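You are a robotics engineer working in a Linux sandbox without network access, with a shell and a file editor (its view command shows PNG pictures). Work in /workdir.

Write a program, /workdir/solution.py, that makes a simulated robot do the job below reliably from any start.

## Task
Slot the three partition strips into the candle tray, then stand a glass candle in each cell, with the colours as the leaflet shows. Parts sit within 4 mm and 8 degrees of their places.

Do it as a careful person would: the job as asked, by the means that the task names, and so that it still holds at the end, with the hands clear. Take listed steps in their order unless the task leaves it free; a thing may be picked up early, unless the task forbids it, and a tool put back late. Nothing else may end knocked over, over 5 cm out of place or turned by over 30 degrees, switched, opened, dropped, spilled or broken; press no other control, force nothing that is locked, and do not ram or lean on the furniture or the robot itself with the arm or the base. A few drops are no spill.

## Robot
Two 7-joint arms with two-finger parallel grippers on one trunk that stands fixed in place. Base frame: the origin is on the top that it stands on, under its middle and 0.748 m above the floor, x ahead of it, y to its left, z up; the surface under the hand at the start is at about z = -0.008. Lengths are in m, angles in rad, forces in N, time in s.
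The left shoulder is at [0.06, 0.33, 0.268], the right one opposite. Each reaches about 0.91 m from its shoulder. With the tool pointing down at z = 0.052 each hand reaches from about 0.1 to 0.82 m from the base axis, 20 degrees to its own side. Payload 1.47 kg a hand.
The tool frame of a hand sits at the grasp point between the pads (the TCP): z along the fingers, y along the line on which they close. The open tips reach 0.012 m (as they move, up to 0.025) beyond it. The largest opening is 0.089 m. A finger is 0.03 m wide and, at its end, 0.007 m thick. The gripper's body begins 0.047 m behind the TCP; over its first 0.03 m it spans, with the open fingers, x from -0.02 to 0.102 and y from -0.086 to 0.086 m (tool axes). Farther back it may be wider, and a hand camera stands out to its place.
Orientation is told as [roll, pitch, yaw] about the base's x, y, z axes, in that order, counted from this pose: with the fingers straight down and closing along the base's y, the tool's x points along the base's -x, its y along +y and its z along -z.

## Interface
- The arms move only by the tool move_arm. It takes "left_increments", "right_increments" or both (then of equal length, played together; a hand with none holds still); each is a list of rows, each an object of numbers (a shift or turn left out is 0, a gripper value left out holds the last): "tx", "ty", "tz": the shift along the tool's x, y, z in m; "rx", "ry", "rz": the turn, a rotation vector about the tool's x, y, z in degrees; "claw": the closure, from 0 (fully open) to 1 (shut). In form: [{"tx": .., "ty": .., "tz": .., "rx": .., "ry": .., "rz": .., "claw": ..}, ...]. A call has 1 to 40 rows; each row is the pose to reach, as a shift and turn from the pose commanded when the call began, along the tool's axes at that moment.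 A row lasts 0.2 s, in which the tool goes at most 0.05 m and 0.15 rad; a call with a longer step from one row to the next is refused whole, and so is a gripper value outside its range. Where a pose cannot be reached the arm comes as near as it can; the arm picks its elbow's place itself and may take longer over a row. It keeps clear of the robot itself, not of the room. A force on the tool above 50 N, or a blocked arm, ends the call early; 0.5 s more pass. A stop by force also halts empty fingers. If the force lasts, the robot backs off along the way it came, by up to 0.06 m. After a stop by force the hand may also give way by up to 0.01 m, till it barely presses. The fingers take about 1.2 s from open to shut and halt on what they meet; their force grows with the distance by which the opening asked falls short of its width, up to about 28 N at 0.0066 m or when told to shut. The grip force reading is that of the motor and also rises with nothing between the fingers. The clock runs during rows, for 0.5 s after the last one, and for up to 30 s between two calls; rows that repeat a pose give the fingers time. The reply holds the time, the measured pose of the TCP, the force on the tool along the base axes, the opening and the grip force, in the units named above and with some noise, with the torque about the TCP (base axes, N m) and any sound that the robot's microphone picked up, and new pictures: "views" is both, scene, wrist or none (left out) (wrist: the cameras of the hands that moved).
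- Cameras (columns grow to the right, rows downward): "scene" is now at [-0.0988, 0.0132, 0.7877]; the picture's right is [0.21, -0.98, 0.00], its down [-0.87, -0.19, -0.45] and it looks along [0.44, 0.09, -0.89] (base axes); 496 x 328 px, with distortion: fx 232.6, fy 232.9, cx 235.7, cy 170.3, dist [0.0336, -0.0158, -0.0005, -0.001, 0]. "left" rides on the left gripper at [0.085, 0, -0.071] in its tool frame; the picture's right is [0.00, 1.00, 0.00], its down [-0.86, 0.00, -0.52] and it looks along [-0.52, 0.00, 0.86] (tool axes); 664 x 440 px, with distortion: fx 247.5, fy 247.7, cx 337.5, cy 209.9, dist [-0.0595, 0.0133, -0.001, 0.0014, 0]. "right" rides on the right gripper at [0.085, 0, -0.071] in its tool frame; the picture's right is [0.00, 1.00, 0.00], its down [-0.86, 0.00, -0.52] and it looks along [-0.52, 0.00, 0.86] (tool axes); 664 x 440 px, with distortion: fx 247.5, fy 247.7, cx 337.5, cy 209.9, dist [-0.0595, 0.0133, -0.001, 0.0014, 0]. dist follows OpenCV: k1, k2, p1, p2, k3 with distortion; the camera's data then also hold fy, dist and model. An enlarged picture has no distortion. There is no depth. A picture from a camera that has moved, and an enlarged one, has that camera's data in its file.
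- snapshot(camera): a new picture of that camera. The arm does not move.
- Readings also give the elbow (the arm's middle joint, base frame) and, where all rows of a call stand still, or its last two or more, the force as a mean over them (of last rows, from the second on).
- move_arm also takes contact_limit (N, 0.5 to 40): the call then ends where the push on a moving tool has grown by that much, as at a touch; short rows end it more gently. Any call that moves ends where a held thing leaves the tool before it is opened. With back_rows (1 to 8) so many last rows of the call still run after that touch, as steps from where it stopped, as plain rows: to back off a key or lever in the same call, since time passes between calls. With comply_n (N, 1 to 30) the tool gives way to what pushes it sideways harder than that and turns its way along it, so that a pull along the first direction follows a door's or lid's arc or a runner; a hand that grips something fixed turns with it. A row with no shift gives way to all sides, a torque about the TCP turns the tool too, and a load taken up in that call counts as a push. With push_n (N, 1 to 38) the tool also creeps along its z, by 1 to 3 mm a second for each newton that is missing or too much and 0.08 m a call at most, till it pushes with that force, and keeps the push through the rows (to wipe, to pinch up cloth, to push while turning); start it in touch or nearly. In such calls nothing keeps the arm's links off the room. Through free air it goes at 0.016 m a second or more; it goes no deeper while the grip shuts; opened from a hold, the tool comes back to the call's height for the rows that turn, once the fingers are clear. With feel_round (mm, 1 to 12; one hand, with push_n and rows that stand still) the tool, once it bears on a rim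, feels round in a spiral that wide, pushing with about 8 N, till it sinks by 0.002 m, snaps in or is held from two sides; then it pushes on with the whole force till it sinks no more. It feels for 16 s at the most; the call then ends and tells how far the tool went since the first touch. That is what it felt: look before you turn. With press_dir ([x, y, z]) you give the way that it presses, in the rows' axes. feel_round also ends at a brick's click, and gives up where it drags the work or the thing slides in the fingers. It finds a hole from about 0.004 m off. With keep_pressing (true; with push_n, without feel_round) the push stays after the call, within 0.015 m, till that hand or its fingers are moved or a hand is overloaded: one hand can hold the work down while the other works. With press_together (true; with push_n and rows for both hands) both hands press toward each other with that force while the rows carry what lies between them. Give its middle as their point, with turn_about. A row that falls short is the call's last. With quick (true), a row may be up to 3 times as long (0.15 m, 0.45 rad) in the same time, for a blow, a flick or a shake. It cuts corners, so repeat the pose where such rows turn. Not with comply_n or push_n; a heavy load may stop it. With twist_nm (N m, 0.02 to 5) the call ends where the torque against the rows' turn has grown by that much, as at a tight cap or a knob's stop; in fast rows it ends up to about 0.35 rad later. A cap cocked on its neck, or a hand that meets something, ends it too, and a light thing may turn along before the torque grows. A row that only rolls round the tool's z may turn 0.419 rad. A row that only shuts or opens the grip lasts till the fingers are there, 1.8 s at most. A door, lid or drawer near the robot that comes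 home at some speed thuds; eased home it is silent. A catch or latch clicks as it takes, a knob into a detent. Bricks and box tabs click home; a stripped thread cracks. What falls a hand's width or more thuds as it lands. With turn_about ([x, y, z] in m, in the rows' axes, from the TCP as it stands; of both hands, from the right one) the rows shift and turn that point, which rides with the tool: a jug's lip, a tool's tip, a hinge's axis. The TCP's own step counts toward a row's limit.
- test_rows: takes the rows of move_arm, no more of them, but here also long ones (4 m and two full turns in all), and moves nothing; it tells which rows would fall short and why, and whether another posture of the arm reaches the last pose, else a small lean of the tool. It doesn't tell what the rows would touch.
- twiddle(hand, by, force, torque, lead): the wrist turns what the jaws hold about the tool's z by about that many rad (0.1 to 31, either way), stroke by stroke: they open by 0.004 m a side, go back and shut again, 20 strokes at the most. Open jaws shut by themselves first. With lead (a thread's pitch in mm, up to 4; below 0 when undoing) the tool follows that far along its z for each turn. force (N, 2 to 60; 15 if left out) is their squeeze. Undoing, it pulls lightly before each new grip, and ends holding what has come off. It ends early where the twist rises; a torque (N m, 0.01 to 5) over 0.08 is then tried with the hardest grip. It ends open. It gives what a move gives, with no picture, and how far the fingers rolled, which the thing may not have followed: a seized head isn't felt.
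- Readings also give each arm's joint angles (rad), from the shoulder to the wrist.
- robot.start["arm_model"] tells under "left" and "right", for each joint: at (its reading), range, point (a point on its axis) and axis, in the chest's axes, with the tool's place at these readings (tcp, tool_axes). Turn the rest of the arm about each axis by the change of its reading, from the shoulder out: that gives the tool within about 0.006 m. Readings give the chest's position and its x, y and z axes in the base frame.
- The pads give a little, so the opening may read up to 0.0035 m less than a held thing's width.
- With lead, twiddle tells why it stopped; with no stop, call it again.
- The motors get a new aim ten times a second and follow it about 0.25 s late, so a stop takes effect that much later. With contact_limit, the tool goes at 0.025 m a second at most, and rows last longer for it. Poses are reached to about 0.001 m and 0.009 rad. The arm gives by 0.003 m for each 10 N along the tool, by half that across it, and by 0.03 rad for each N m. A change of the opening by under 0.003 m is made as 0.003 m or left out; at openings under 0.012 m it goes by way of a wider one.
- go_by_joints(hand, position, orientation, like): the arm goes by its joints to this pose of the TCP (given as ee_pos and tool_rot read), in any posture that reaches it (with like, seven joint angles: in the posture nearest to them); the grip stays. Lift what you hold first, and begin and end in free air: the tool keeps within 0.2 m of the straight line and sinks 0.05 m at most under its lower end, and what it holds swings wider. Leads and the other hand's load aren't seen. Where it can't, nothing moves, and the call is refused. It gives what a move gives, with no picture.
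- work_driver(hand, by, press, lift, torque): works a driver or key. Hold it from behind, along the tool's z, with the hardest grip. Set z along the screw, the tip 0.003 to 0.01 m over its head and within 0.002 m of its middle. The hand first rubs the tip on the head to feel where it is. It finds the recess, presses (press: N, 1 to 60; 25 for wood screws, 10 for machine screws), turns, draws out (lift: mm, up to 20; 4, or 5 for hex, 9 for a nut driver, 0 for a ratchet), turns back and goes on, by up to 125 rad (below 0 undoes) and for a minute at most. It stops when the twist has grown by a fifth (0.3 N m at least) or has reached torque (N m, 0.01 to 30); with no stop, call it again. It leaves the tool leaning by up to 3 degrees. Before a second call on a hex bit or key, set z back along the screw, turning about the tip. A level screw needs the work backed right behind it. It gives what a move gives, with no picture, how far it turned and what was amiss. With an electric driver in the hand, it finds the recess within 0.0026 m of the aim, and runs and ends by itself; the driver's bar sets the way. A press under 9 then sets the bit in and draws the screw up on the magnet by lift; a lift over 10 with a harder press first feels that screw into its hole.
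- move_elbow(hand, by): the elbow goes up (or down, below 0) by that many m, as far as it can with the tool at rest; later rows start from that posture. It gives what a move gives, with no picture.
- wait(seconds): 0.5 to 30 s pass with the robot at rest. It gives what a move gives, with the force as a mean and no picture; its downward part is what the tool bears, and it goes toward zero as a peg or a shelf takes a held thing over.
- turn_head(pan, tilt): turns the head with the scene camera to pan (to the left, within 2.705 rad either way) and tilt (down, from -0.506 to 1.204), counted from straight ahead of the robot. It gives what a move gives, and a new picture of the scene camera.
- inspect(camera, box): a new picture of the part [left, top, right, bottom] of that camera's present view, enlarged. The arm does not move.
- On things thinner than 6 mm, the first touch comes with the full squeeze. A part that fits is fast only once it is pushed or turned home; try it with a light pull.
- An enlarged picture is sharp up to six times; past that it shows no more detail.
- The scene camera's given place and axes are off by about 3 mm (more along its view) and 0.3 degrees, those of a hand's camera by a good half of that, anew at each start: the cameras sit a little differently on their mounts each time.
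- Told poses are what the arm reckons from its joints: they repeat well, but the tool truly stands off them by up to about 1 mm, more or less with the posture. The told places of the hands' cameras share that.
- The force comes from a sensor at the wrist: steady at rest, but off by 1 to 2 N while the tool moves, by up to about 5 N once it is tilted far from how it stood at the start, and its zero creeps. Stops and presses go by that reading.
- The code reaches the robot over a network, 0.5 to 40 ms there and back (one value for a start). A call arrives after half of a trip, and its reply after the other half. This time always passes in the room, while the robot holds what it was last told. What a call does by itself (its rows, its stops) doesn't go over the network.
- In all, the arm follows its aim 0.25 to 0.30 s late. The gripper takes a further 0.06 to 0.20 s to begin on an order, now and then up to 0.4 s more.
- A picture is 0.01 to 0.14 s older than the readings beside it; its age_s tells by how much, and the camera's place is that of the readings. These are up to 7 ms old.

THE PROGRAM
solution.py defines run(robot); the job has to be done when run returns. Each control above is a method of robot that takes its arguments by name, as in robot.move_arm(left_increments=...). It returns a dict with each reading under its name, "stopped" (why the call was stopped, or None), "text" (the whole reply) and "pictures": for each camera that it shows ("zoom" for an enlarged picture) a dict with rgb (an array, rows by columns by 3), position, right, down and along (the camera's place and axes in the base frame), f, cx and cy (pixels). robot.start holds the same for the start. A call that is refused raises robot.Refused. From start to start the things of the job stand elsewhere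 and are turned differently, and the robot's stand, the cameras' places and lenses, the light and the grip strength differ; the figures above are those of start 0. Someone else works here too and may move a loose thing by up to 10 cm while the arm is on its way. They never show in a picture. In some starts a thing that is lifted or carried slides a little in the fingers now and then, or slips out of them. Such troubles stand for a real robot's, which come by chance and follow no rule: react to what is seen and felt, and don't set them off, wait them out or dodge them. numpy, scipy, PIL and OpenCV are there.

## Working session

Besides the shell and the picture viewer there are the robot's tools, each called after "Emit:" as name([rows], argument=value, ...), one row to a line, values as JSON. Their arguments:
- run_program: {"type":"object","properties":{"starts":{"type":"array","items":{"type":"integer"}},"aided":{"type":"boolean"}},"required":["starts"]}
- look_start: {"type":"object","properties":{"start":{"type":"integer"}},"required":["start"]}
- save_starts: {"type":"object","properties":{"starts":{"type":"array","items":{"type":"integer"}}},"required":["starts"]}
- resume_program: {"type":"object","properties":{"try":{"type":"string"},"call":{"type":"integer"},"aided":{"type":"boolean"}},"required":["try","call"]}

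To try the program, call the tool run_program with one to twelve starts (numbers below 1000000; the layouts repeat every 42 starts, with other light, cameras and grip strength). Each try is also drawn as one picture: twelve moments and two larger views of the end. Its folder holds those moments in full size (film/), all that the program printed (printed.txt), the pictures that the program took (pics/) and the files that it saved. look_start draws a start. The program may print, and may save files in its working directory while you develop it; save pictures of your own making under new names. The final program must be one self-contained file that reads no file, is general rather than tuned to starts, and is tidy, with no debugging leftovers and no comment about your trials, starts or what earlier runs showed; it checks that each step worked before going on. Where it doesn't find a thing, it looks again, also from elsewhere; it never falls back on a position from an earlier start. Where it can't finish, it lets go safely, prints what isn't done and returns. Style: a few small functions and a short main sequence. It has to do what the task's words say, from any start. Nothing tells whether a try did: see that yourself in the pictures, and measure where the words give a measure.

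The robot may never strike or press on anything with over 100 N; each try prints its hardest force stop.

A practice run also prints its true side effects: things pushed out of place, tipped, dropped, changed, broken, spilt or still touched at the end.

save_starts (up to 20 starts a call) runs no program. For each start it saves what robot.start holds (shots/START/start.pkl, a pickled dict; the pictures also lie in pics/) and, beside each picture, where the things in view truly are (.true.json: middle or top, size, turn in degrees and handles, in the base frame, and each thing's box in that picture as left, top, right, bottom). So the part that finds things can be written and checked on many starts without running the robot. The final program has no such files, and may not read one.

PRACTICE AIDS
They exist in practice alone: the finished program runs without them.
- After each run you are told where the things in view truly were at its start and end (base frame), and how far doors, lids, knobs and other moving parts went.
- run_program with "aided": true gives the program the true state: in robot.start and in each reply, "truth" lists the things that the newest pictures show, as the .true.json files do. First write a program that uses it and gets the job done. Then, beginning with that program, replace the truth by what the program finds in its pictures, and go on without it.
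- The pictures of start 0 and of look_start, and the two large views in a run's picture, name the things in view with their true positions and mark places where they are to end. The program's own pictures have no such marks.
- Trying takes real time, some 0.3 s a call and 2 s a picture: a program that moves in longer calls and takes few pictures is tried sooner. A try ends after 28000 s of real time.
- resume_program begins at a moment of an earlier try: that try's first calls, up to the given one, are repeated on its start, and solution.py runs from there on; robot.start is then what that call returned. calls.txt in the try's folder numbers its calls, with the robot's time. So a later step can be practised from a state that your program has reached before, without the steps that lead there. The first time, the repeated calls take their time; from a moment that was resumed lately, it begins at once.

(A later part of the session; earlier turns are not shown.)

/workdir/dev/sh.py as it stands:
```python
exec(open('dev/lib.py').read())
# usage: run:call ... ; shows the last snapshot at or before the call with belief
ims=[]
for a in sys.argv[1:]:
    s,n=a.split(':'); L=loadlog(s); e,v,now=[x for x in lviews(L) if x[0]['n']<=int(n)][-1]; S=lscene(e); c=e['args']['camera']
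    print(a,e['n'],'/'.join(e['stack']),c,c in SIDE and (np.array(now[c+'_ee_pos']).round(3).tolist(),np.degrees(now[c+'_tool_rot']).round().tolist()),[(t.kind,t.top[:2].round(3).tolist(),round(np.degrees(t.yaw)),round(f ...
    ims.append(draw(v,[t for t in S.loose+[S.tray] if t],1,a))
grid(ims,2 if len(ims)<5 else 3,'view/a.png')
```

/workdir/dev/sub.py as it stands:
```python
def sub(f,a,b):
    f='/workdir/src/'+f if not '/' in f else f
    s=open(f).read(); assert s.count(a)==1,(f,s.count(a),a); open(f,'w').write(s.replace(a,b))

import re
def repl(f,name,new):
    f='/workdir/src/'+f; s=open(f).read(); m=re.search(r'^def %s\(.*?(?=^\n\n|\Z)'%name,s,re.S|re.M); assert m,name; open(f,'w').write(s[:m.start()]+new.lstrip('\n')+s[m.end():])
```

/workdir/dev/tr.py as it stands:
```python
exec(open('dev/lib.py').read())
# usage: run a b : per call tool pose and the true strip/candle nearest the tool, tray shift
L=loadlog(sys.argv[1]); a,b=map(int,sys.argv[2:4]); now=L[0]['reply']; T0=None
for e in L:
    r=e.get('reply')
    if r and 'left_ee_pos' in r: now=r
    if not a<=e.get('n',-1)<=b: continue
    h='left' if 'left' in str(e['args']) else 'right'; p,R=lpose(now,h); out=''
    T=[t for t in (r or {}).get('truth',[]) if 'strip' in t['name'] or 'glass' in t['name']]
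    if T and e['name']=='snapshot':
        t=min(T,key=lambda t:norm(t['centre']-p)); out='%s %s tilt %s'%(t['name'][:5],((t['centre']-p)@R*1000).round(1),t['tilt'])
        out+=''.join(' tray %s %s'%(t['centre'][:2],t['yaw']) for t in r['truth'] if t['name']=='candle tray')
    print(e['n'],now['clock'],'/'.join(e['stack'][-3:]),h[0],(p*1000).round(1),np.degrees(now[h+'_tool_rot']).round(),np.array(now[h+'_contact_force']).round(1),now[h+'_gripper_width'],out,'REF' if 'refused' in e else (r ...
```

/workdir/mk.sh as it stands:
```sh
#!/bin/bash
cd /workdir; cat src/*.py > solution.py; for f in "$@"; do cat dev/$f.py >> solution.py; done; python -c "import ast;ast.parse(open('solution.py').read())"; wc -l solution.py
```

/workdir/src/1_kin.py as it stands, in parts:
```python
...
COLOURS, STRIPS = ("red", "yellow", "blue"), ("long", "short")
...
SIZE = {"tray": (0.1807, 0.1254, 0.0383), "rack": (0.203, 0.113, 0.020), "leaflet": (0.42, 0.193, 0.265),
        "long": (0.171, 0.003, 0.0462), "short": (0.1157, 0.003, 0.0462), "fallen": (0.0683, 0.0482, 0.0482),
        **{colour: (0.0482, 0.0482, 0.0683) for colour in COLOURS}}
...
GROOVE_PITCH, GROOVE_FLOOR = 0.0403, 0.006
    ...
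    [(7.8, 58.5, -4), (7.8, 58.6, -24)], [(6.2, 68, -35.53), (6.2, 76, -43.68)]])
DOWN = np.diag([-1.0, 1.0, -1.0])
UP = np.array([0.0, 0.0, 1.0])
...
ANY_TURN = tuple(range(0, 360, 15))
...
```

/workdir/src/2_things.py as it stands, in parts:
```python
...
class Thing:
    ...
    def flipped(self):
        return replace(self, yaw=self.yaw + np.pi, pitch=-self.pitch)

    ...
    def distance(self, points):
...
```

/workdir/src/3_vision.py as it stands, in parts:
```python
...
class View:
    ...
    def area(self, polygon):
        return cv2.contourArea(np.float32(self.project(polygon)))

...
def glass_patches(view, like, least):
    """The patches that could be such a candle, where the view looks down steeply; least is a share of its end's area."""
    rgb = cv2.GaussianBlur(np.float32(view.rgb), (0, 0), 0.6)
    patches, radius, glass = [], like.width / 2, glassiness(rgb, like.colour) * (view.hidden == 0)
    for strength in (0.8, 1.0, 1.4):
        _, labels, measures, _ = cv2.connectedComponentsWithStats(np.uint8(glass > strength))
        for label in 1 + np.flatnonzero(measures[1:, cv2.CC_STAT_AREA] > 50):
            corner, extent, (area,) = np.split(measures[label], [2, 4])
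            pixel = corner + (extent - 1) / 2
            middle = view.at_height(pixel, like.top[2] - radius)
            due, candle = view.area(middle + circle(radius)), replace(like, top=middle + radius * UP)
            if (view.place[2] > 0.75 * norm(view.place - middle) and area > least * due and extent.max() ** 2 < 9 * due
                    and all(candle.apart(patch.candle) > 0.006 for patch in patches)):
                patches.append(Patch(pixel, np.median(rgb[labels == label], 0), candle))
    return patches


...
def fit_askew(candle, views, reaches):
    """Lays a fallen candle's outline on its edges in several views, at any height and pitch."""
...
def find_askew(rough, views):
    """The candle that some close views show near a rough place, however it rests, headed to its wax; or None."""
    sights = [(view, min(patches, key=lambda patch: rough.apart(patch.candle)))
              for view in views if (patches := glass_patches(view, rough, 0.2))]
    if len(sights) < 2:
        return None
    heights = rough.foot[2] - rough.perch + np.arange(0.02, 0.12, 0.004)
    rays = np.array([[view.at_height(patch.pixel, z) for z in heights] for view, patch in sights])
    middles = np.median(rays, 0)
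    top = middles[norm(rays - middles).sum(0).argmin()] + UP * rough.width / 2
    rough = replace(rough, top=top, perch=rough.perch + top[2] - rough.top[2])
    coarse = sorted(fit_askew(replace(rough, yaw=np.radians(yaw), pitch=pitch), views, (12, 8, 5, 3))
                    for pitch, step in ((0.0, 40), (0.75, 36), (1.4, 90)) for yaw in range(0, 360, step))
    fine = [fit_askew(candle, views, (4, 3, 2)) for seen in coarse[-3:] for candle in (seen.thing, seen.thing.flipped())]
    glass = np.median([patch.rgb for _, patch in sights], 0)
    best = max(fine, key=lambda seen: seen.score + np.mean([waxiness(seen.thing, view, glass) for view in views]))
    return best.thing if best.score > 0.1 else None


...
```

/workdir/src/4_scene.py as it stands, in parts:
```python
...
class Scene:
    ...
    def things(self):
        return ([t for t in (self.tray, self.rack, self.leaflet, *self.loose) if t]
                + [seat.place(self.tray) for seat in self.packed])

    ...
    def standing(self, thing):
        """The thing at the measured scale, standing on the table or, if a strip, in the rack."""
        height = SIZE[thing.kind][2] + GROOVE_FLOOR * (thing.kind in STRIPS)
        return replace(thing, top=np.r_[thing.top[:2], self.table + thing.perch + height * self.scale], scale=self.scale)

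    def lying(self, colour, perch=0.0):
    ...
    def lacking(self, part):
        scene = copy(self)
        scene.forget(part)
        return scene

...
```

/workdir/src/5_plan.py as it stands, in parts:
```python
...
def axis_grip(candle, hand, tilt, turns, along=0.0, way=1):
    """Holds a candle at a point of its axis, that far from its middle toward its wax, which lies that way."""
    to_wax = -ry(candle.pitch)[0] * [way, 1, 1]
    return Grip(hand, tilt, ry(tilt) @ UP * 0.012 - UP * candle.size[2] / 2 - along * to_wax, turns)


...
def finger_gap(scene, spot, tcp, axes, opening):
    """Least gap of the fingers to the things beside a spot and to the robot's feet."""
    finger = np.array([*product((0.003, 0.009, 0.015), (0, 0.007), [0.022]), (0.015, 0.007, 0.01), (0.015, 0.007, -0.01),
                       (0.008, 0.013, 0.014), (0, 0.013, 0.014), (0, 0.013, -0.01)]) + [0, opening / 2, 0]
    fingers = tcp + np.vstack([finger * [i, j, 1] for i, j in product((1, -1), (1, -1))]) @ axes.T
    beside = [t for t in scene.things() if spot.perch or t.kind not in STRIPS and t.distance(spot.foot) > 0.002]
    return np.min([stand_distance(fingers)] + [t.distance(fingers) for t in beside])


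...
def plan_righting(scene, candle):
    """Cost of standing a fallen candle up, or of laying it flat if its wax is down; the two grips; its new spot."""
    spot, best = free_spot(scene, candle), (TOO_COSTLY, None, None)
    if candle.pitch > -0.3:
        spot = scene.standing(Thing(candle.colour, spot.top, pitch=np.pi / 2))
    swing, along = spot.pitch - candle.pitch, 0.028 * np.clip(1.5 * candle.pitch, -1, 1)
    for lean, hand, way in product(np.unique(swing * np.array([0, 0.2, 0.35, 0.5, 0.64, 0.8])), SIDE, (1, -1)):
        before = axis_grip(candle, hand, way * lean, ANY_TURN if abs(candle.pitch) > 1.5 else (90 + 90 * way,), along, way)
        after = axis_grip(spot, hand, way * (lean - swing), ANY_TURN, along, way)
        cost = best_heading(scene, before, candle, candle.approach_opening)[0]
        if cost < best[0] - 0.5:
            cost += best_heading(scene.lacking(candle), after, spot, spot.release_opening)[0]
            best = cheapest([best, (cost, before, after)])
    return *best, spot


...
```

```bash
cd /workdir && python - <<'E'
exec(open('dev/sub.py').read())
sub('5_plan.py','''    finger = np.array([*product((0.003, 0.009, 0.015), (0, 0.007), [0.022]), (0.015, 0.007, 0.01), (0.015, 0.007, -0.01),
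                       (0.008, 0.013, 0.014), (0, 0.013, 0.014), (0, 0.013, -0.01)]) + [0, opening / 2, 0]
''','''    finger = FINGER_HULL + [0, opening / 2, 0]
''')
sub('1_kin.py','''DOWN = np.diag''','''FINGER_HULL = 0.001 * np.array([*product((3, 9, 15), (0, 7), [22]), (15, 7, 10), (15, 7, -10),
                                (8, 13, 14), (0, 13, 14), (0, 13, -10)])
DOWN = np.diag''')
sub('5_plan.py','''    beside = [t for t in scene.things() if spot.perch or t.kind not in STRIPS and t.distance(spot.foot) > 0.002]
''','''    beside = [t for t in scene.lacking(spot).things()
              if spot.perch or t.kind not in STRIPS and t.distance(spot.foot) > 0.002]
''')
sub('5_plan.py','''        before = axis_grip(candle, hand, way * lean, ANY_TURN if abs(candle.pitch) > 1.5 else (90 + 90 * way,), along, way)
''','''        turns = ANY_TURN if abs(candle.pitch) > 1.5 else (90 + 90 * way,)
        before = axis_grip(candle, hand, way * lean, turns, along, way)
''')
sub('3_vision.py','''"""The patches that could be such a candle, where the view looks down steeply; least is a share of its end's area."""''','''"""Patches that could be such a candle, where the view looks down steeply; least is a share of its end's area."""''')
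sub('3_vision.py','''    fine = [fit_askew(candle, views, (4, 3, 2)) for seen in coarse[-3:] for candle in (seen.thing, seen.thing.flipped())]
''','''    fine = [fit_askew(candle, views, (4, 3, 2))
            for seen in coarse[-3:] for candle in (seen.thing, seen.thing.flipped())]
''')
sub('4_scene.py','''        height = SIZE[thing.kind][2] + GROOVE_FLOOR * (thing.kind in STRIPS)
        return replace(thing, top=np.r_[thing.top[:2], self.table + thing.perch + height * self.scale], scale=self.scale)
''','''        height = thing.perch + self.scale * (SIZE[thing.kind][2] + GROOVE_FLOOR * (thing.kind in STRIPS))
        return replace(thing, top=np.r_[thing.top[:2], self.table + height], scale=self.scale)
''')
E
awk 'length>120 {print FILENAME": "FNR": "$0}' src/*.py; ./mk.sh log
```

```text
1506 solution.py
```

Emit:
run_program(starts=[65,69,70,71,72,73,74,75,76,77,78,79])

```text
start 65: the program ran to its end; ended at 400 s after 269 calls; force stops 0; side effects: none; picture: runs/030_start65/film.png
truly, at the start (base frame, m): candle tray middle [0.224, -0.053, 0.017], turned 96.0 degrees; long partition strip middle [0.269, 0.231, 0.027], turned -83.0 degrees; short partition strip middle [0.194, 0.222, 0.027], turned -83.0 degrees; short partition strip middle [0.231, 0.226, 0.027], turned -83.0 degrees; glass candle middle [0.468, -0.265, 0.031], turned 137.0 degrees; glass candle middle [0.439, -0.028, 0.031], turned -153.0 degrees; glass candle middle [0.301, -0.243, 0.031], turned 163.0 degrees; glass candle middle [0.155, 0.082, 0.031], turned -99.0 degrees; glass candle middle [0.236, -0.296, 0.031], turned -74.0 degrees; glass candle middle [0.348, -0.354, 0.031], turned 29.0 degrees; leaflet middle [0.586, 0.073, 0.135], turned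 -82.0 degrees; partition strip carton middle [0.756, -0.451, 0.067], turned -79.0 degrees
truly, at the end (base frame, m): candle tray middle [0.224, -0.052, 0.017], turned 96.0 degrees; long partition strip middle [0.224, -0.052, 0.025], turned -84.0 degrees; short partition strip middle [0.222, -0.026, 0.025], turned -174.0 degrees; short partition strip middle [0.227, -0.077, 0.025], turned -174.0 degrees; glass candle middle [0.244, 0.001, 0.035], turned 53.0 degrees; glass candle middle [0.199, -0.055, 0.035], turned -162.0 degrees; glass candle middle [0.256, -0.101, 0.035], turned -146.0 degrees; glass candle middle [0.194, -0.004, 0.035], turned -63.0 degrees; glass candle middle [0.25, -0.049, 0.035], turned 7.0 degrees; glass candle middle [0.205, -0.107, 0.035], turned 125.0 degrees; partition strip carton middle [0.756, -0.451, 0.067], turned -79.0 degrees
The tray is packed.
colours yrbybr table 0.0003 scale 0.9308 real 449 cpu 23

start 69: the program ran to its end; ended at 490 s after 327 calls; force stops 0; side effects: none; picture: runs/030_start69/film.png
truly, at the start (base frame, m): candle tray middle [0.323, 0.065, 0.015], turned -127.0 degrees; long partition strip middle [0.328, 0.296, 0.024], turned -94.0 degrees; short partition strip middle [0.253, 0.301, 0.024], turned -94.0 degrees; short partition strip middle [0.29, 0.299, 0.024], turned -94.0 degrees; glass candle middle [0.05, -0.093, 0.029], turned -16.0 degrees; glass candle middle [0.162, 0.216, 0.029], turned 125.0 degrees; glass candle middle [0.284, -0.098, 0.029], turned -156.0 degrees; glass candle middle [0.32, -0.316, 0.029], turned -32.0 degrees; glass candle middle [0.147, 0.049, 0.029], turned 142.0 degrees; glass candle middle [0.222, -0.294, 0.029], turned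 173.0 degrees; leaflet middle [0.598, 0.063, 0.137], turned -89.0 degrees
truly, at the end (base frame, m): candle tray middle [0.326, 0.07, 0.015], turned -127.0 degrees; long partition strip middle [0.326, 0.07, 0.022], turned -127.0 degrees; short partition strip middle [0.311, 0.05, 0.022], turned -37.0 degrees; short partition strip middle [0.341, 0.09, 0.022], turned -37.0 degrees; glass candle middle [0.275, 0.045, 0.033], turned -69.0 degrees; glass candle middle [0.346, 0.055, 0.033], turned 73.0 degrees; glass candle middle [0.337, 0.126, 0.033], turned -149.0 degrees; glass candle middle [0.316, 0.013, 0.033], turned 96.0 degrees; glass candle middle [0.306, 0.086, 0.033], turned 134.0 degrees; glass candle middle [0.378, 0.095, 0.033], turned 105.0 degrees; partition strip carton middle [0.678, -0.465, 0.064], turned -90.0 degrees
The tray is packed.
colours yrbybr table -0.0028 scale 0.9238 real 532 cpu 23

start 70: the program ran to its end; ended at 482 s after 319 calls; force stops 0; side effects: none; picture: runs/030_start70/film.png
truly, at the start (base frame, m): candle tray middle [0.201, -0.01, 0.01], turned -125.0 degrees; long partition strip middle [0.317, 0.22, 0.02], turned -96.0 degrees; short partition strip middle [0.238, 0.228, 0.02], turned -96.0 degrees; short partition strip middle [0.277, 0.224, 0.02], turned -96.0 degrees; glass candle middle [0.034, -0.135, 0.025], turned 90.0 degrees; glass candle middle [0.227, -0.214, 0.025], turned 63.0 degrees; glass candle middle [0.246, -0.391, 0.025], turned 161.0 degrees; glass candle middle [0.313, -0.193, 0.025], turned 130.0 degrees; glass candle middle [0.104, -0.173, 0.025], turned 15.0 degrees; glass candle middle [0.361, 0.018, 0.025], turned -167.0 degrees; leaflet middle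 [0.557, -0.05, 0.123], turned -83.0 degrees; partition strip carton middle [0.632, -0.555, 0.061], turned -92.0 degrees
truly, at the end (base frame, m): candle tray middle [0.201, -0.011, 0.01], turned -125.0 degrees; long partition strip middle [0.201, -0.01, 0.018], turned -125.0 degrees; short partition strip middle [0.185, -0.033, 0.018], turned -35.0 degrees; short partition strip middle [0.216, 0.012, 0.018], turned -35.0 degrees; glass candle middle [0.255, 0.019, 0.029], turned -140.0 degrees; glass candle middle [0.223, -0.027, 0.029], turned 88.0 degrees; glass candle middle [0.209, 0.049, 0.029], turned -99.0 degrees; glass candle middle [0.192, -0.072, 0.029], turned 111.0 degrees; glass candle middle [0.179, 0.005, 0.029], turned -5.0 degrees; glass candle middle [0.146, -0.04, 0.029], turned -172.0 degrees; partition strip carton middle [0.632, -0.555, 0.061], turned -92.0 degrees
The tray is packed.
colours yrbybr table -0.0083 scale 0.9879 real 527 cpu 25

start 71: the program ran to its end; ended at 454 s after 283 calls; force stops 0; side effects: none; picture: runs/030_start71/film.png
truly, at the start (base frame, m): candle tray middle [0.263, -0.057, 0.019], turned -92.0 degrees; long partition strip middle [0.293, 0.216, 0.029], turned -86.0 degrees; short partition strip middle [0.213, 0.21, 0.029], turned -86.0 degrees; short partition strip middle [0.253, 0.213, 0.029], turned -86.0 degrees; glass candle middle [0.258, -0.271, 0.034], turned 123.0 degrees; glass candle middle [0.116, -0.133, 0.034], turned -41.0 degrees; glass candle middle [0.438, -0.211, 0.034], turned -94.0 degrees; glass candle middle [0.43, -0.089, 0.034], turned 151.0 degrees; glass candle middle [0.106, -0.048, 0.034], turned 34.0 degrees; glass candle middle [0.389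, 0.005, 0.034], turned -27.0 degrees; leaflet middle [0.605, -0.041, 0.13], turned -91.0 degrees
truly, at the end (base frame, m): candle tray middle [0.263, -0.058, 0.019], turned -92.0 degrees; long partition strip middle [0.263, -0.058, 0.027], turned -92.0 degrees; short partition strip middle [0.264, -0.03, 0.027], turned 178.0 degrees; short partition strip middle [0.261, -0.086, 0.027], turned 178.0 degrees; glass candle middle [0.293, -0.004, 0.038], turned -135.0 degrees; glass candle middle [0.235, -0.057, 0.038], turned -59.0 degrees; glass candle middle [0.288, -0.115, 0.038], turned 84.0 degrees; glass candle middle [0.238, -0.001, 0.038], turned -153.0 degrees; glass candle middle [0.29, -0.059, 0.038], turned 46.0 degrees; glass candle middle [0.233, -0.112, 0.038], turned -44.0 degrees; partition strip carton middle [0.743, -0.49, 0.072], turned -82.0 degrees
The tray is packed.
colours yrbybr table -0.0007 scale 1.0071 real 498 cpu 22

start 72: the program ran to its end; ended at 477 s after 312 calls; force stops 0; side effects: none; picture: runs/030_start72/film.png
truly, at the start (base frame, m): candle tray middle [0.261, 0.089, 0.016], turned -87.0 degrees; long partition strip middle [0.083, 0.033, 0.025], turned 84.0 degrees; short partition strip middle [0.159, 0.025, 0.025], turned 84.0 degrees; short partition strip middle [0.121, 0.029, 0.025], turned 84.0 degrees; glass candle middle [0.365, 0.467, 0.03], turned 140.0 degrees; glass candle middle [0.278, 0.285, 0.03], turned -36.0 degrees; glass candle middle [0.308, 0.38, 0.03], turned -156.0 degrees; glass candle middle [0.102, 0.208, 0.03], turned -77.0 degrees
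truly, at the end (base frame, m): candle tray middle [0.26, 0.088, 0.016], turned -87.0 degrees; long partition strip middle [0.26, 0.087, 0.023], turned 93.0 degrees; short partition strip middle [0.262, 0.061, 0.023], turned -177.0 degrees; short partition strip middle [0.259, 0.114, 0.023], turned 3.0 degrees; glass candle middle [0.236, 0.033, 0.034], turned 21.0 degrees; glass candle middle [0.234, 0.087, 0.034], turned -33.0 degrees; glass candle middle [0.231, 0.139, 0.034], turned 49.0 degrees; glass candle middle [0.29, 0.037, 0.034], turned 40.0 degrees; glass candle middle [0.287, 0.09, 0.034], turned -168.0 degrees; glass candle middle [0.284, 0.143, 0.034], turned -75.0 degrees
The tray is packed.
colours yrbybr table -0.0024 scale 0.9566 real 528 cpu 24

start 73: the program ran to its end; ended at 442 s after 289 calls; force stops 0; side effects: none; picture: runs/030_start73/film.png
truly, at the start (base frame, m): candle tray middle [0.257, -0.018, 0.012], turned -81.0 degrees; long partition strip middle [0.285, 0.261, 0.023], turned -83.0 degrees; short partition strip middle [0.202, 0.251, 0.023], turned -83.0 degrees; short partition strip middle [0.244, 0.256, 0.023], turned -83.0 degrees; glass candle middle [0.194, -0.289, 0.028], turned -49.0 degrees; glass candle middle [0.132, -0.047, 0.028], turned 22.0 degrees; glass candle middle [0.394, 0.007, 0.028], turned -93.0 degrees; glass candle middle [0.364, -0.245, 0.028], turned -150.0 degrees; glass candle middle [0.238, -0.174, 0.028], turned -118.0 degrees; glass candle middle [0.391, -0.12, 0.028], turned -155.0 degrees; leaflet middle [0.583, 0.046, 0.136], turned -74.0 degrees
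truly, at the end (base frame, m): candle tray middle [0.257, -0.019, 0.012], turned -81.0 degrees; long partition strip middle [0.257, -0.018, 0.021], turned -81.0 degrees; short partition strip middle [0.261, -0.047, 0.021], turned -171.0 degrees; short partition strip middle [0.253, 0.01, 0.021], turned -171.0 degrees; glass candle middle [0.276, 0.041, 0.032], turned -9.0 degrees; glass candle middle [0.285, -0.015, 0.032], turned 16.0 degrees; glass candle middle [0.22, 0.033, 0.032], turned -98.0 degrees; glass candle middle [0.295, -0.071, 0.032], turned -21.0 degrees; glass candle middle [0.228, -0.024, 0.032], turned -169.0 degrees; glass candle middle [0.238, -0.081, 0.032], turned -86.0 degrees; partition strip carton middle [0.767, -0.422, 0.064], turned -79.0 degrees
The tray is packed.
colours yrbybr table -0.0076 scale 1.0344 real 481 cpu 23

start 74: the program ran to its end; ended at 523 s after 566 calls; force stops 0; side effects: none; picture: runs/030_start74/film.png
truly, at the start (base frame, m): candle tray middle [0.211, 0.083, 0.019], turned 164.0 degrees; long partition strip middle [0.291, 0.283, 0.029], turned -93.0 degrees; short partition strip middle [0.21, 0.288, 0.029], turned -93.0 degrees; short partition strip middle [0.25, 0.286, 0.029], turned -93.0 degrees; glass candle middle [0.187, -0.2, 0.034], turned -155.0 degrees; glass candle middle [0.345, -0.08, 0.034], turned -32.0 degrees; glass candle middle [0.437, -0.242, 0.034], turned -16.0 degrees; glass candle middle [0.329, -0.219, 0.034], turned 42.0 degrees; glass candle middle [0.102, -0.202, 0.034], turned 37.0 degrees; glass candle middle [0.187, -0.113, 0.034], turned 176.0 degrees; partition strip carton middle [0.647, -0.474, 0.072], turned -89.0 degrees; leaflet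 middle [0.577, 0.088, 0.139], turned -80.0 degrees
truly, at the end (base frame, m): candle tray middle [0.209, 0.084, 0.019], turned 164.0 degrees; long partition strip middle [0.209, 0.084, 0.027], turned 164.0 degrees; short partition strip middle [0.21, 0.288, 0.029], turned -93.0 degrees; short partition strip middle [0.236, 0.077, 0.027], turned -106.0 degrees; glass candle middle [0.187, -0.2, 0.034], turned -155.0 degrees; glass candle middle [0.345, -0.08, 0.034], turned -32.0 degrees; glass candle middle [0.437, -0.242, 0.034], turned -16.0 degrees; glass candle middle [0.329, -0.219, 0.034], turned 42.0 degrees; glass candle middle [0.102, -0.202, 0.034], turned 37.0 degrees; glass candle middle [0.187, -0.113, 0.034], turned 176.0 degrees; partition strip carton middle [0.647, -0.474, 0.072], turned -89.0 degrees
Not done: short strip at (0.5, 0), yellow candle at (0, 0.5), red candle at (-1, 0.5), blue candle at (1, 0.5), yellow candle at (0, -0.5), blue candle at (-1, -0.5), red candle at (1, -0.5)
colours yrbybr table -0.0006 scale 1.0102 real 567 cpu 27

start 75: the program ran to its end; ended at 530 s after 342 calls; force stops 0; side effects: none; picture: runs/030_start75/film.png
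truly, at the start (base frame, m): candle tray middle [0.157, 0.036, 0.009], turned -99.0 degrees; long partition strip middle [0.303, 0.368, 0.019], turned -91.0 degrees; short partition strip middle [0.225, 0.37, 0.019], turned -91.0 degrees; short partition strip middle [0.264, 0.369, 0.019], turned -91.0 degrees; glass candle middle [0.126, -0.159, 0.024], turned 163.0 degrees; glass candle middle [0.226, 0.243, 0.024], turned -112.0 degrees; glass candle middle [0.314, 0.016, 0.024], turned 74.0 degrees; glass candle middle [0.307, -0.126, 0.024], turned 148.0 degrees; glass candle middle [0.303, -0.253, 0.024], turned 14.0 degrees; glass candle middle [0.435, -0.101, 0.024], turned -90.0 degrees; leaflet middle [0.585, 0.164, 0.116], turned -82.0 degrees; partition strip carton middle [0.688, -0.376, 0.064], turned -87.0 degrees
truly, at the end (base frame, m): candle tray middle [0.157, 0.037, 0.009], turned -99.0 degrees; long partition strip middle [0.157, 0.038, 0.017], turned 81.0 degrees; short partition strip middle [0.161, 0.064, 0.017], turned -9.0 degrees; short partition strip middle [0.153, 0.011, 0.017], turned 171.0 degrees; glass candle middle [0.122, -0.012, 0.028], turned -101.0 degrees; glass candle middle [0.131, 0.042, 0.028], turned -138.0 degrees; glass candle middle [0.139, 0.095, 0.028], turned 110.0 degrees; glass candle middle [0.176, -0.019, 0.028], turned -131.0 degrees; glass candle middle [0.183, 0.033, 0.028], turned 65.0 degrees; glass candle middle [0.191, 0.087, 0.028], turned -114.0 degrees; partition strip carton middle [0.688, -0.376, 0.064], turned -87.0 degrees
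The tray is packed.
colours yrbybr table -0.0090 scale 0.9687 real 572 cpu 27

start 76: the program ran to its end; ended at 534 s after 366 calls; force stops 0; side effects: none; picture: runs/030_start76/film.png
truly, at the start (base frame, m): candle tray middle [0.193, -0.124, 0.012], turned -102.0 degrees; long partition strip middle [0.28, 0.098, 0.022], turned -87.0 degrees; short partition strip middle [0.204, 0.094, 0.022], turned -87.0 degrees; short partition strip middle [0.242, 0.096, 0.022], turned -87.0 degrees; glass candle middle [0.184, -0.33, 0.027], turned -160.0 degrees; glass candle middle [0.364, -0.195, 0.027], turned -140.0 degrees; glass candle middle [0.535, -0.444, 0.027], turned -94.0 degrees; glass candle middle [0.36, -0.389, 0.027], turned 66.0 degrees; glass candle middle [0.352, -0.477, 0.027], turned 134.0 degrees; glass candle middle [0.157, -0.462, 0.027], turned -172.0 degrees; leaflet middle [0.531, -0.064, 0.131], turned -87.0 degrees
truly, at the end (base frame, m): candle tray middle [0.193, -0.127, 0.012], turned -102.0 degrees; long partition strip middle [0.193, -0.128, 0.02], turned -102.0 degrees; short partition strip middle [0.199, -0.102, 0.02], turned -12.0 degrees; short partition strip middle [0.188, -0.153, 0.02], turned -12.0 degrees; glass candle middle [0.157, -0.172, 0.03], turned 162.0 degrees; glass candle middle [0.168, -0.122, 0.03], turned -167.0 degrees; glass candle middle [0.207, -0.183, 0.03], turned 25.0 degrees; glass candle middle [0.178, -0.07, 0.03], turned 141.0 degrees; glass candle middle [0.218, -0.132, 0.03], turned 167.0 degrees; glass candle middle [0.23, -0.082, 0.03], turned -79.0 degrees; partition strip carton middle [0.717, -0.617, 0.066], turned -83.0 degrees
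The tray is packed.
colours yrbybr table -0.0054 scale 0.9403 real 581 cpu 28

start 77: the simulator could not run this start; take another

start 78: the program ran to its end; ended at 484 s after 317 calls; force stops 0; side effects: none; picture: runs/030_start78/film.png
truly, at the start (base frame, m): candle tray middle [0.151, -0.151, 0.019], turned -95.0 degrees; long partition strip middle [0.223, 0.072, 0.03], turned -85.0 degrees; short partition strip middle [0.14, 0.065, 0.03], turned -85.0 degrees; short partition strip middle [0.182, 0.069, 0.03], turned -85.0 degrees; glass candle middle [0.18, -0.377, 0.035], turned 79.0 degrees; glass candle middle [-0.04, -0.119, 0.035], turned -167.0 degrees; glass candle middle [0.287, -0.458, 0.035], turned -31.0 degrees; glass candle middle [0.298, -0.356, 0.035], turned -10.0 degrees; glass candle middle [0.342, -0.262, 0.035], turned -163.0 degrees; glass candle middle [0.322, -0.117, 0.035], turned -101.0 degrees; leaflet middle [0.526, -0.078, 0.131], turned -76.0 degrees; partition strip carton middle [0.682, -0.626, 0.068], turned -81.0 degrees
truly, at the end (base frame, m): candle tray middle [0.151, -0.154, 0.019], turned -95.0 degrees; long partition strip middle [0.151, -0.154, 0.028], turned -95.0 degrees; short partition strip middle [0.153, -0.125, 0.028], turned -5.0 degrees; short partition strip middle [0.149, -0.182, 0.028], turned -5.0 degrees; glass candle middle [0.184, -0.099, 0.039], turned 90.0 degrees; glass candle middle [0.179, -0.156, 0.039], turned -140.0 degrees; glass candle middle [0.175, -0.213, 0.039], turned -111.0 degrees; glass candle middle [0.127, -0.093, 0.039], turned 76.0 degrees; glass candle middle [0.123, -0.151, 0.039], turned -153.0 degrees; glass candle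 middle [0.118, -0.208, 0.039], turned 30.0 degrees; partition strip carton middle [0.682, -0.626, 0.068], turned -81.0 degrees
The tray is packed.
colours yrbybr table -0.0002 scale 1.0394 real 532 cpu 27

start 79: the program ran to its end; ended at 584 s after 393 calls; force stops 0; side effects: none; picture: runs/030_start79/film.png
truly, at the start (base frame, m): candle tray middle [0.191, 0.08, 0.015], turned 170.0 degrees; long partition strip middle [0.316, 0.344, 0.025], turned -94.0 degrees; short partition strip middle [0.234, 0.35, 0.025], turned -94.0 degrees; short partition strip middle [0.275, 0.347, 0.025], turned -94.0 degrees; glass candle middle [0.074, -0.197, 0.031], turned 5.0 degrees; glass candle middle [0.26, -0.078, 0.031], turned 109.0 degrees; glass candle middle [0.386, 0.08, 0.031], turned 153.0 degrees; glass candle middle [0.348, -0.092, 0.031], turned 6.0 degrees; glass candle middle [0.124, -0.077, 0.031], turned -130.0 degrees; glass candle middle [0.326, -0.18, 0.031], turned -99.0 degrees; leaflet middle [0.577, 0.025, 0.123], turned -93.0 degrees; partition strip carton middle [0.666, -0.415, 0.06], turned -90.0 degrees
truly, at the end (base frame, m): candle tray middle [0.192, 0.084, 0.015], turned 171.0 degrees; long partition strip middle [0.193, 0.084, 0.023], turned 171.0 degrees; short partition strip middle [0.22, 0.08, 0.023], turned -99.0 degrees; short partition strip middle [0.164, 0.089, 0.023], turned -99.0 degrees; glass candle middle [0.141, 0.12, 0.035], turned -94.0 degrees; glass candle middle [0.197, 0.113, 0.035], turned 92.0 degrees; glass candle middle [0.253, 0.104, 0.035], turned 144.0 degrees; glass candle middle [0.132, 0.066, 0.035], turned -33.0 degrees; glass candle middle [0.189, 0.056,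 0.035], turned -41.0 degrees; glass candle middle [0.245, 0.048, 0.035], turned -123.0 degrees; partition strip carton middle [0.666, -0.415, 0.06], turned -90.0 degrees
The tray is packed.
colours yrbybr table -0.0047 scale 1.0244 real 626 cpu 34
```

```bash
cd /workdir && python dev/rep.py 030_start{65,69,70,71,72,73,74,75,76,78,79}
```

```text
== 030_start65 calls 269 dscale 0.00% dtable 0.0
== 030_start69 calls 327 dscale 0.00% dtable 0.0
   242 >> yellow candle at (0, -0.5) the yellow candle isn't seen where it was
   245 pick/approach/visit REFUSED it found no way there
   247 pick/approach/visit REFUSED it found no way there
   250 pick/approach/visit REFUSED it found no way there
   251 pick/approach/visit REFUSED it found no way there
   caught c72
== 030_start70 calls 319 dscale 0.00% dtable 0.0
   210 >> blue candle at (1, 0.5) the blue candle isn't seen where it was
== 030_start71 calls 283 dscale 0.00% dtable 0.0
== 030_start72 calls 312 dscale 0.00% dtable 0.0
   265 pick/approach/visit REFUSED it found no way there
   267 pick/approach/visit REFUSED it found no way there
   270 pick/approach/visit REFUSED it found no way there
   272 pick/approach/visit REFUSED it found no way there
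   284 >> red candle at (1, -0.5) the red candle isn't seen where it was
== 030_start73 calls 289 dscale 0.00% dtable 0.0
== 030_start74 calls 566 dscale 0.00% dtable 0.0
   120 0 pick/shift/line STOP SLIP [0.2906, 0.2837, 0.1114]
   231 >> short strip at (0.5, 0) the right hand doesn't get to the short strip
   261 >> short strip at (0.5, 0) the right hand doesn't get to the short strip
   291 >> short strip at (0.5, 0) the right hand doesn't get to the short strip
   321 >> short strip at (0.5, 0) the right hand doesn't get to the short strip
   351 >> short strip at (0.5, 0) the right hand doesn't get to the short strip
   381 >> short strip at (0.5, 0) the right hand doesn't get to the short strip
   411 >> short strip at (0.5, 0) the right hand doesn't get to the short strip
   441 >> short strip at (0.5, 0) the right hand doesn't get to the short strip
   471 >> short strip at (0.5, 0) the right hand doesn't get to the short strip
   501 >> short strip at (0.5, 0) the right hand doesn't get to the short strip
   531 >> short strip at (0.5, 0) the right hand doesn't get to the short strip
   561 >> short strip at (0.5, 0) the right hand doesn't get to the short strip
   566 >> Not done: short strip at (0.5, 0), yellow candle at (0, 0.5), red candle at (-1, 0.5), blue candle at (1, 0.5), yellow candle at (0, -0.5), blue candle at (-1, -0.5), red candle at (1, -0.5)
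== 030_start75 calls 342 dscale 0.00% dtable 0.0
   99 1 pick/shift/line STOP SLIP [0.2253, 0.3648, 0.1132]
   caught c121
== 030_start76 calls 366 dscale 0.00% dtable 0.0
   183 pick/approach/visit REFUSED it found no way there
   185 pick/approach/visit REFUSED it found no way there
   273 7 pick/shift/line STOP SLIP [0.536, -0.4431, 0.1488]
   caught c84
== 030_start78 calls 317 dscale 0.00% dtable 0.0
   195 >> blue candle at (1, 0.5) the blue candle isn't seen where it was
== 030_start79 calls 393 dscale 0.00% dtable 0.0
   153 3 pick/shift/line STOP SLIP [0.2639, -0.0747, 0.1794]
   282 >> yellow candle at (0, -0.5) a candle had to be moved first
   caught c64
```

```bash
cd /workdir && python dev/tr.py 030_start74 200 236; python dev/sh.py 030_start74:208 030_start74:211 030_start74:229 030_start74:231
```

```text
200 277.3 is_seated/press_home/line r [238.6  74.4 159.1] [   0.    0. -106.] [-0.4 -0.1 -0.3] 0.0  
201 279.4 visit/travel/hop r [235.8 179.3 178.1] [   3.   -0. -100.] [-0.5 -0.2 -0.2] 0.0  
202 280.6 visit/travel/hop r [208.6 271.  171.1] [  0.   0. -94.] [-0.5  0.   0.2] 0.0  
203 280.6 approach/visit/can_reach r [208.6 271.  171.1] [  0.   0. -94.] [-0.5  0.   0.2] 0.0  
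204 282.5 approach/look/jaws r [208.5 270.8 171.3] [  0.   0. -94.] [-0.7  0.1 -0.1] 0.0889  
205 282.5 pick/approach/look r [208.5 270.8 171.3] [  0.   0. -94.] [-0.7  0.1 -0.1] 0.0889  
206 284.0 pick/approach/line r [208.7 267.9 100.9] [  0.   0. -94.] [-0.5  0.1  0.2] 0.0889  
207 284.0 pick/approach/look r [208.7 267.9 100.9] [  0.   0. -94.] [-0.5  0.1  0.2] 0.0889  
208 285.6 rise/shift/line r [208.6 267.9 160.6] [  0.   0. -94.] [-0.7  0.1  0. ] 0.0889  
209 286.4 visit/travel/hop r [208.5 268.6 171.3] [  0.   0. -94.] [-0.4 -0.1  0. ] 0.0889  
210 286.4 approach/visit/can_reach r [208.5 268.6 171.3] [  0.   0. -94.] [-0.4 -0.1  0. ] 0.0889  
211 286.4 pick/approach/look r [208.5 268.6 171.3] [  0.   0. -94.] [-0.4 -0.1  0. ] 0.0889  
212 287.9 pick/approach/line r [208.4 267.4 101.3] [  0.   0. -94.] [-0.7  0.1  0.1] 0.0889  
213 287.9 pick/approach/look r [208.4 267.4 101.3] [  0.   0. -94.] [-0.7  0.1  0.1] 0.0889  
214 289.4 rise/shift/line r [208.3 268.  160.2] [  0.   0. -94.] [-0.4  0.1  0. ] 0.0889  
215 290.2 visit/travel/hop r [209.1 268.1 171.1] [  0.   0. -94.] [-0.6 -0.1 -0.2] 0.0889  
216 290.2 approach/visit/can_reach r [209.1 268.1 171.1] [  0.   0. -94.] [-0.6 -0.1 -0.2] 0.0889  
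217 290.2 pick/approach/look r [209.1 268.1 171.1] [  0.   0. -94.] [-0.6 -0.1 -0.2] 0.0889  
218 291.7 pick/approach/line r [208.7 267.8 101.1] [  0.   0. -94.] [-0.5  0.1  0.4] 0.0889  
219 291.7 pick/approach/look r [208.7 267.8 101.1] [  0.   0. -94.] [-0.5  0.1  0.4] 0.0889  
220 293.3 rise/shift/line r [208.2 267.5 161. ] [  0.   0. -94.] [-0.4  0.1  0. ] 0.0889  
221 294.1 visit/travel/hop r [208.2 268.  170.9] [  0.   0. -94.] [-0.4  0.3  0. ] 0.0889  
222 294.1 approach/visit/can_reach r [208.2 268.  170.9] [  0.   0. -94.] [-0.4  0.3  0. ] 0.0889  
223 294.1 pick/approach/look r [208.2 268.  170.9] [  0.   0. -94.] [-0.4  0.3  0. ] 0.0889  
224 295.5 pick/approach/line r [209.1 267.5 101.2] [  0.   0. -94.] [-0.4  0.2 -0.2] 0.0889  
225 295.5 pick/approach/look r [209.1 267.5 101.2] [  0.   0. -94.] [-0.4  0.2 -0.2] 0.0889  
226 297.1 rise/shift/line r [208.4 268.1 160.2] [  0.   0. -94.] [-0.3 -0.1  0. ] 0.0889  
227 297.9 visit/travel/hop r [208.4 267.5 171.4] [  0.   0. -94.] [-0.3  0.1 -0.3] 0.0889  
228 297.9 approach/visit/can_reach r [208.4 267.5 171.4] [  0.   0. -94.] [-0.3  0.1 -0.3] 0.0889  
229 297.9 pick/approach/look r [208.4 267.5 171.4] [  0.   0. -94.] [-0.3  0.1 -0.3] 0.0889  
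230 299.4 pick/approach/line r [208.6 267.9 101. ] [  0.   0. -94.] [-0.1  0.  -0.1] 0.0889  
231 299.4 pick/approach/look r [208.6 267.9 101. ] [  0.   0. -94.] [-0.1  0.  -0.1] 0.0889  
232 301.0 rise/shift/line r [209.  268.  160.5] [  0.   0. -94.] [-0.8  0.   0.1] 0.0889  
233 301.8 visit/travel/hop r [208.8 267.2 170.8] [  0.   0. -94.] [-0.7  0.1  0. ] 0.0889  
234 301.8 approach/visit/can_reach r [208.8 267.2 170.8] [  0.   0. -94.] [-0.7  0.1  0. ] 0.0889  
235 301.8 pick/approach/look r [208.8 267.2 170.8] [  0.   0. -94.] [-0.7  0.1  0. ] 0.0889  
236 303.2 pick/approach/line r [208.1 267.6 101.1] [  0.   0. -94.] [-0.4  0.   0.2] 0.0889  
030_start74:208 207 pick/approach/look right ([0.209, 0.268, 0.101], [0.0, 0.0, -94.0]) [('short', [0.209, 0.269], 87, 0.13)]
030_start74:211 211 pick/approach/look right ([0.208, 0.269, 0.171], [0.0, 0.0, -94.0]) [('short', [0.209, 0.269], 87, 0.07)]
030_start74:229 229 pick/approach/look right ([0.208, 0.268, 0.171], [0.0, 0.0, -94.0]) [('short', [0.209, 0.268], 87, 0.07)]
030_start74:231 231 pick/approach/look right ([0.209, 0.268, 0.101], [0.0, 0.0, -94.0]) [('short', [0.209, 0.268], 87, 0.1)]
```

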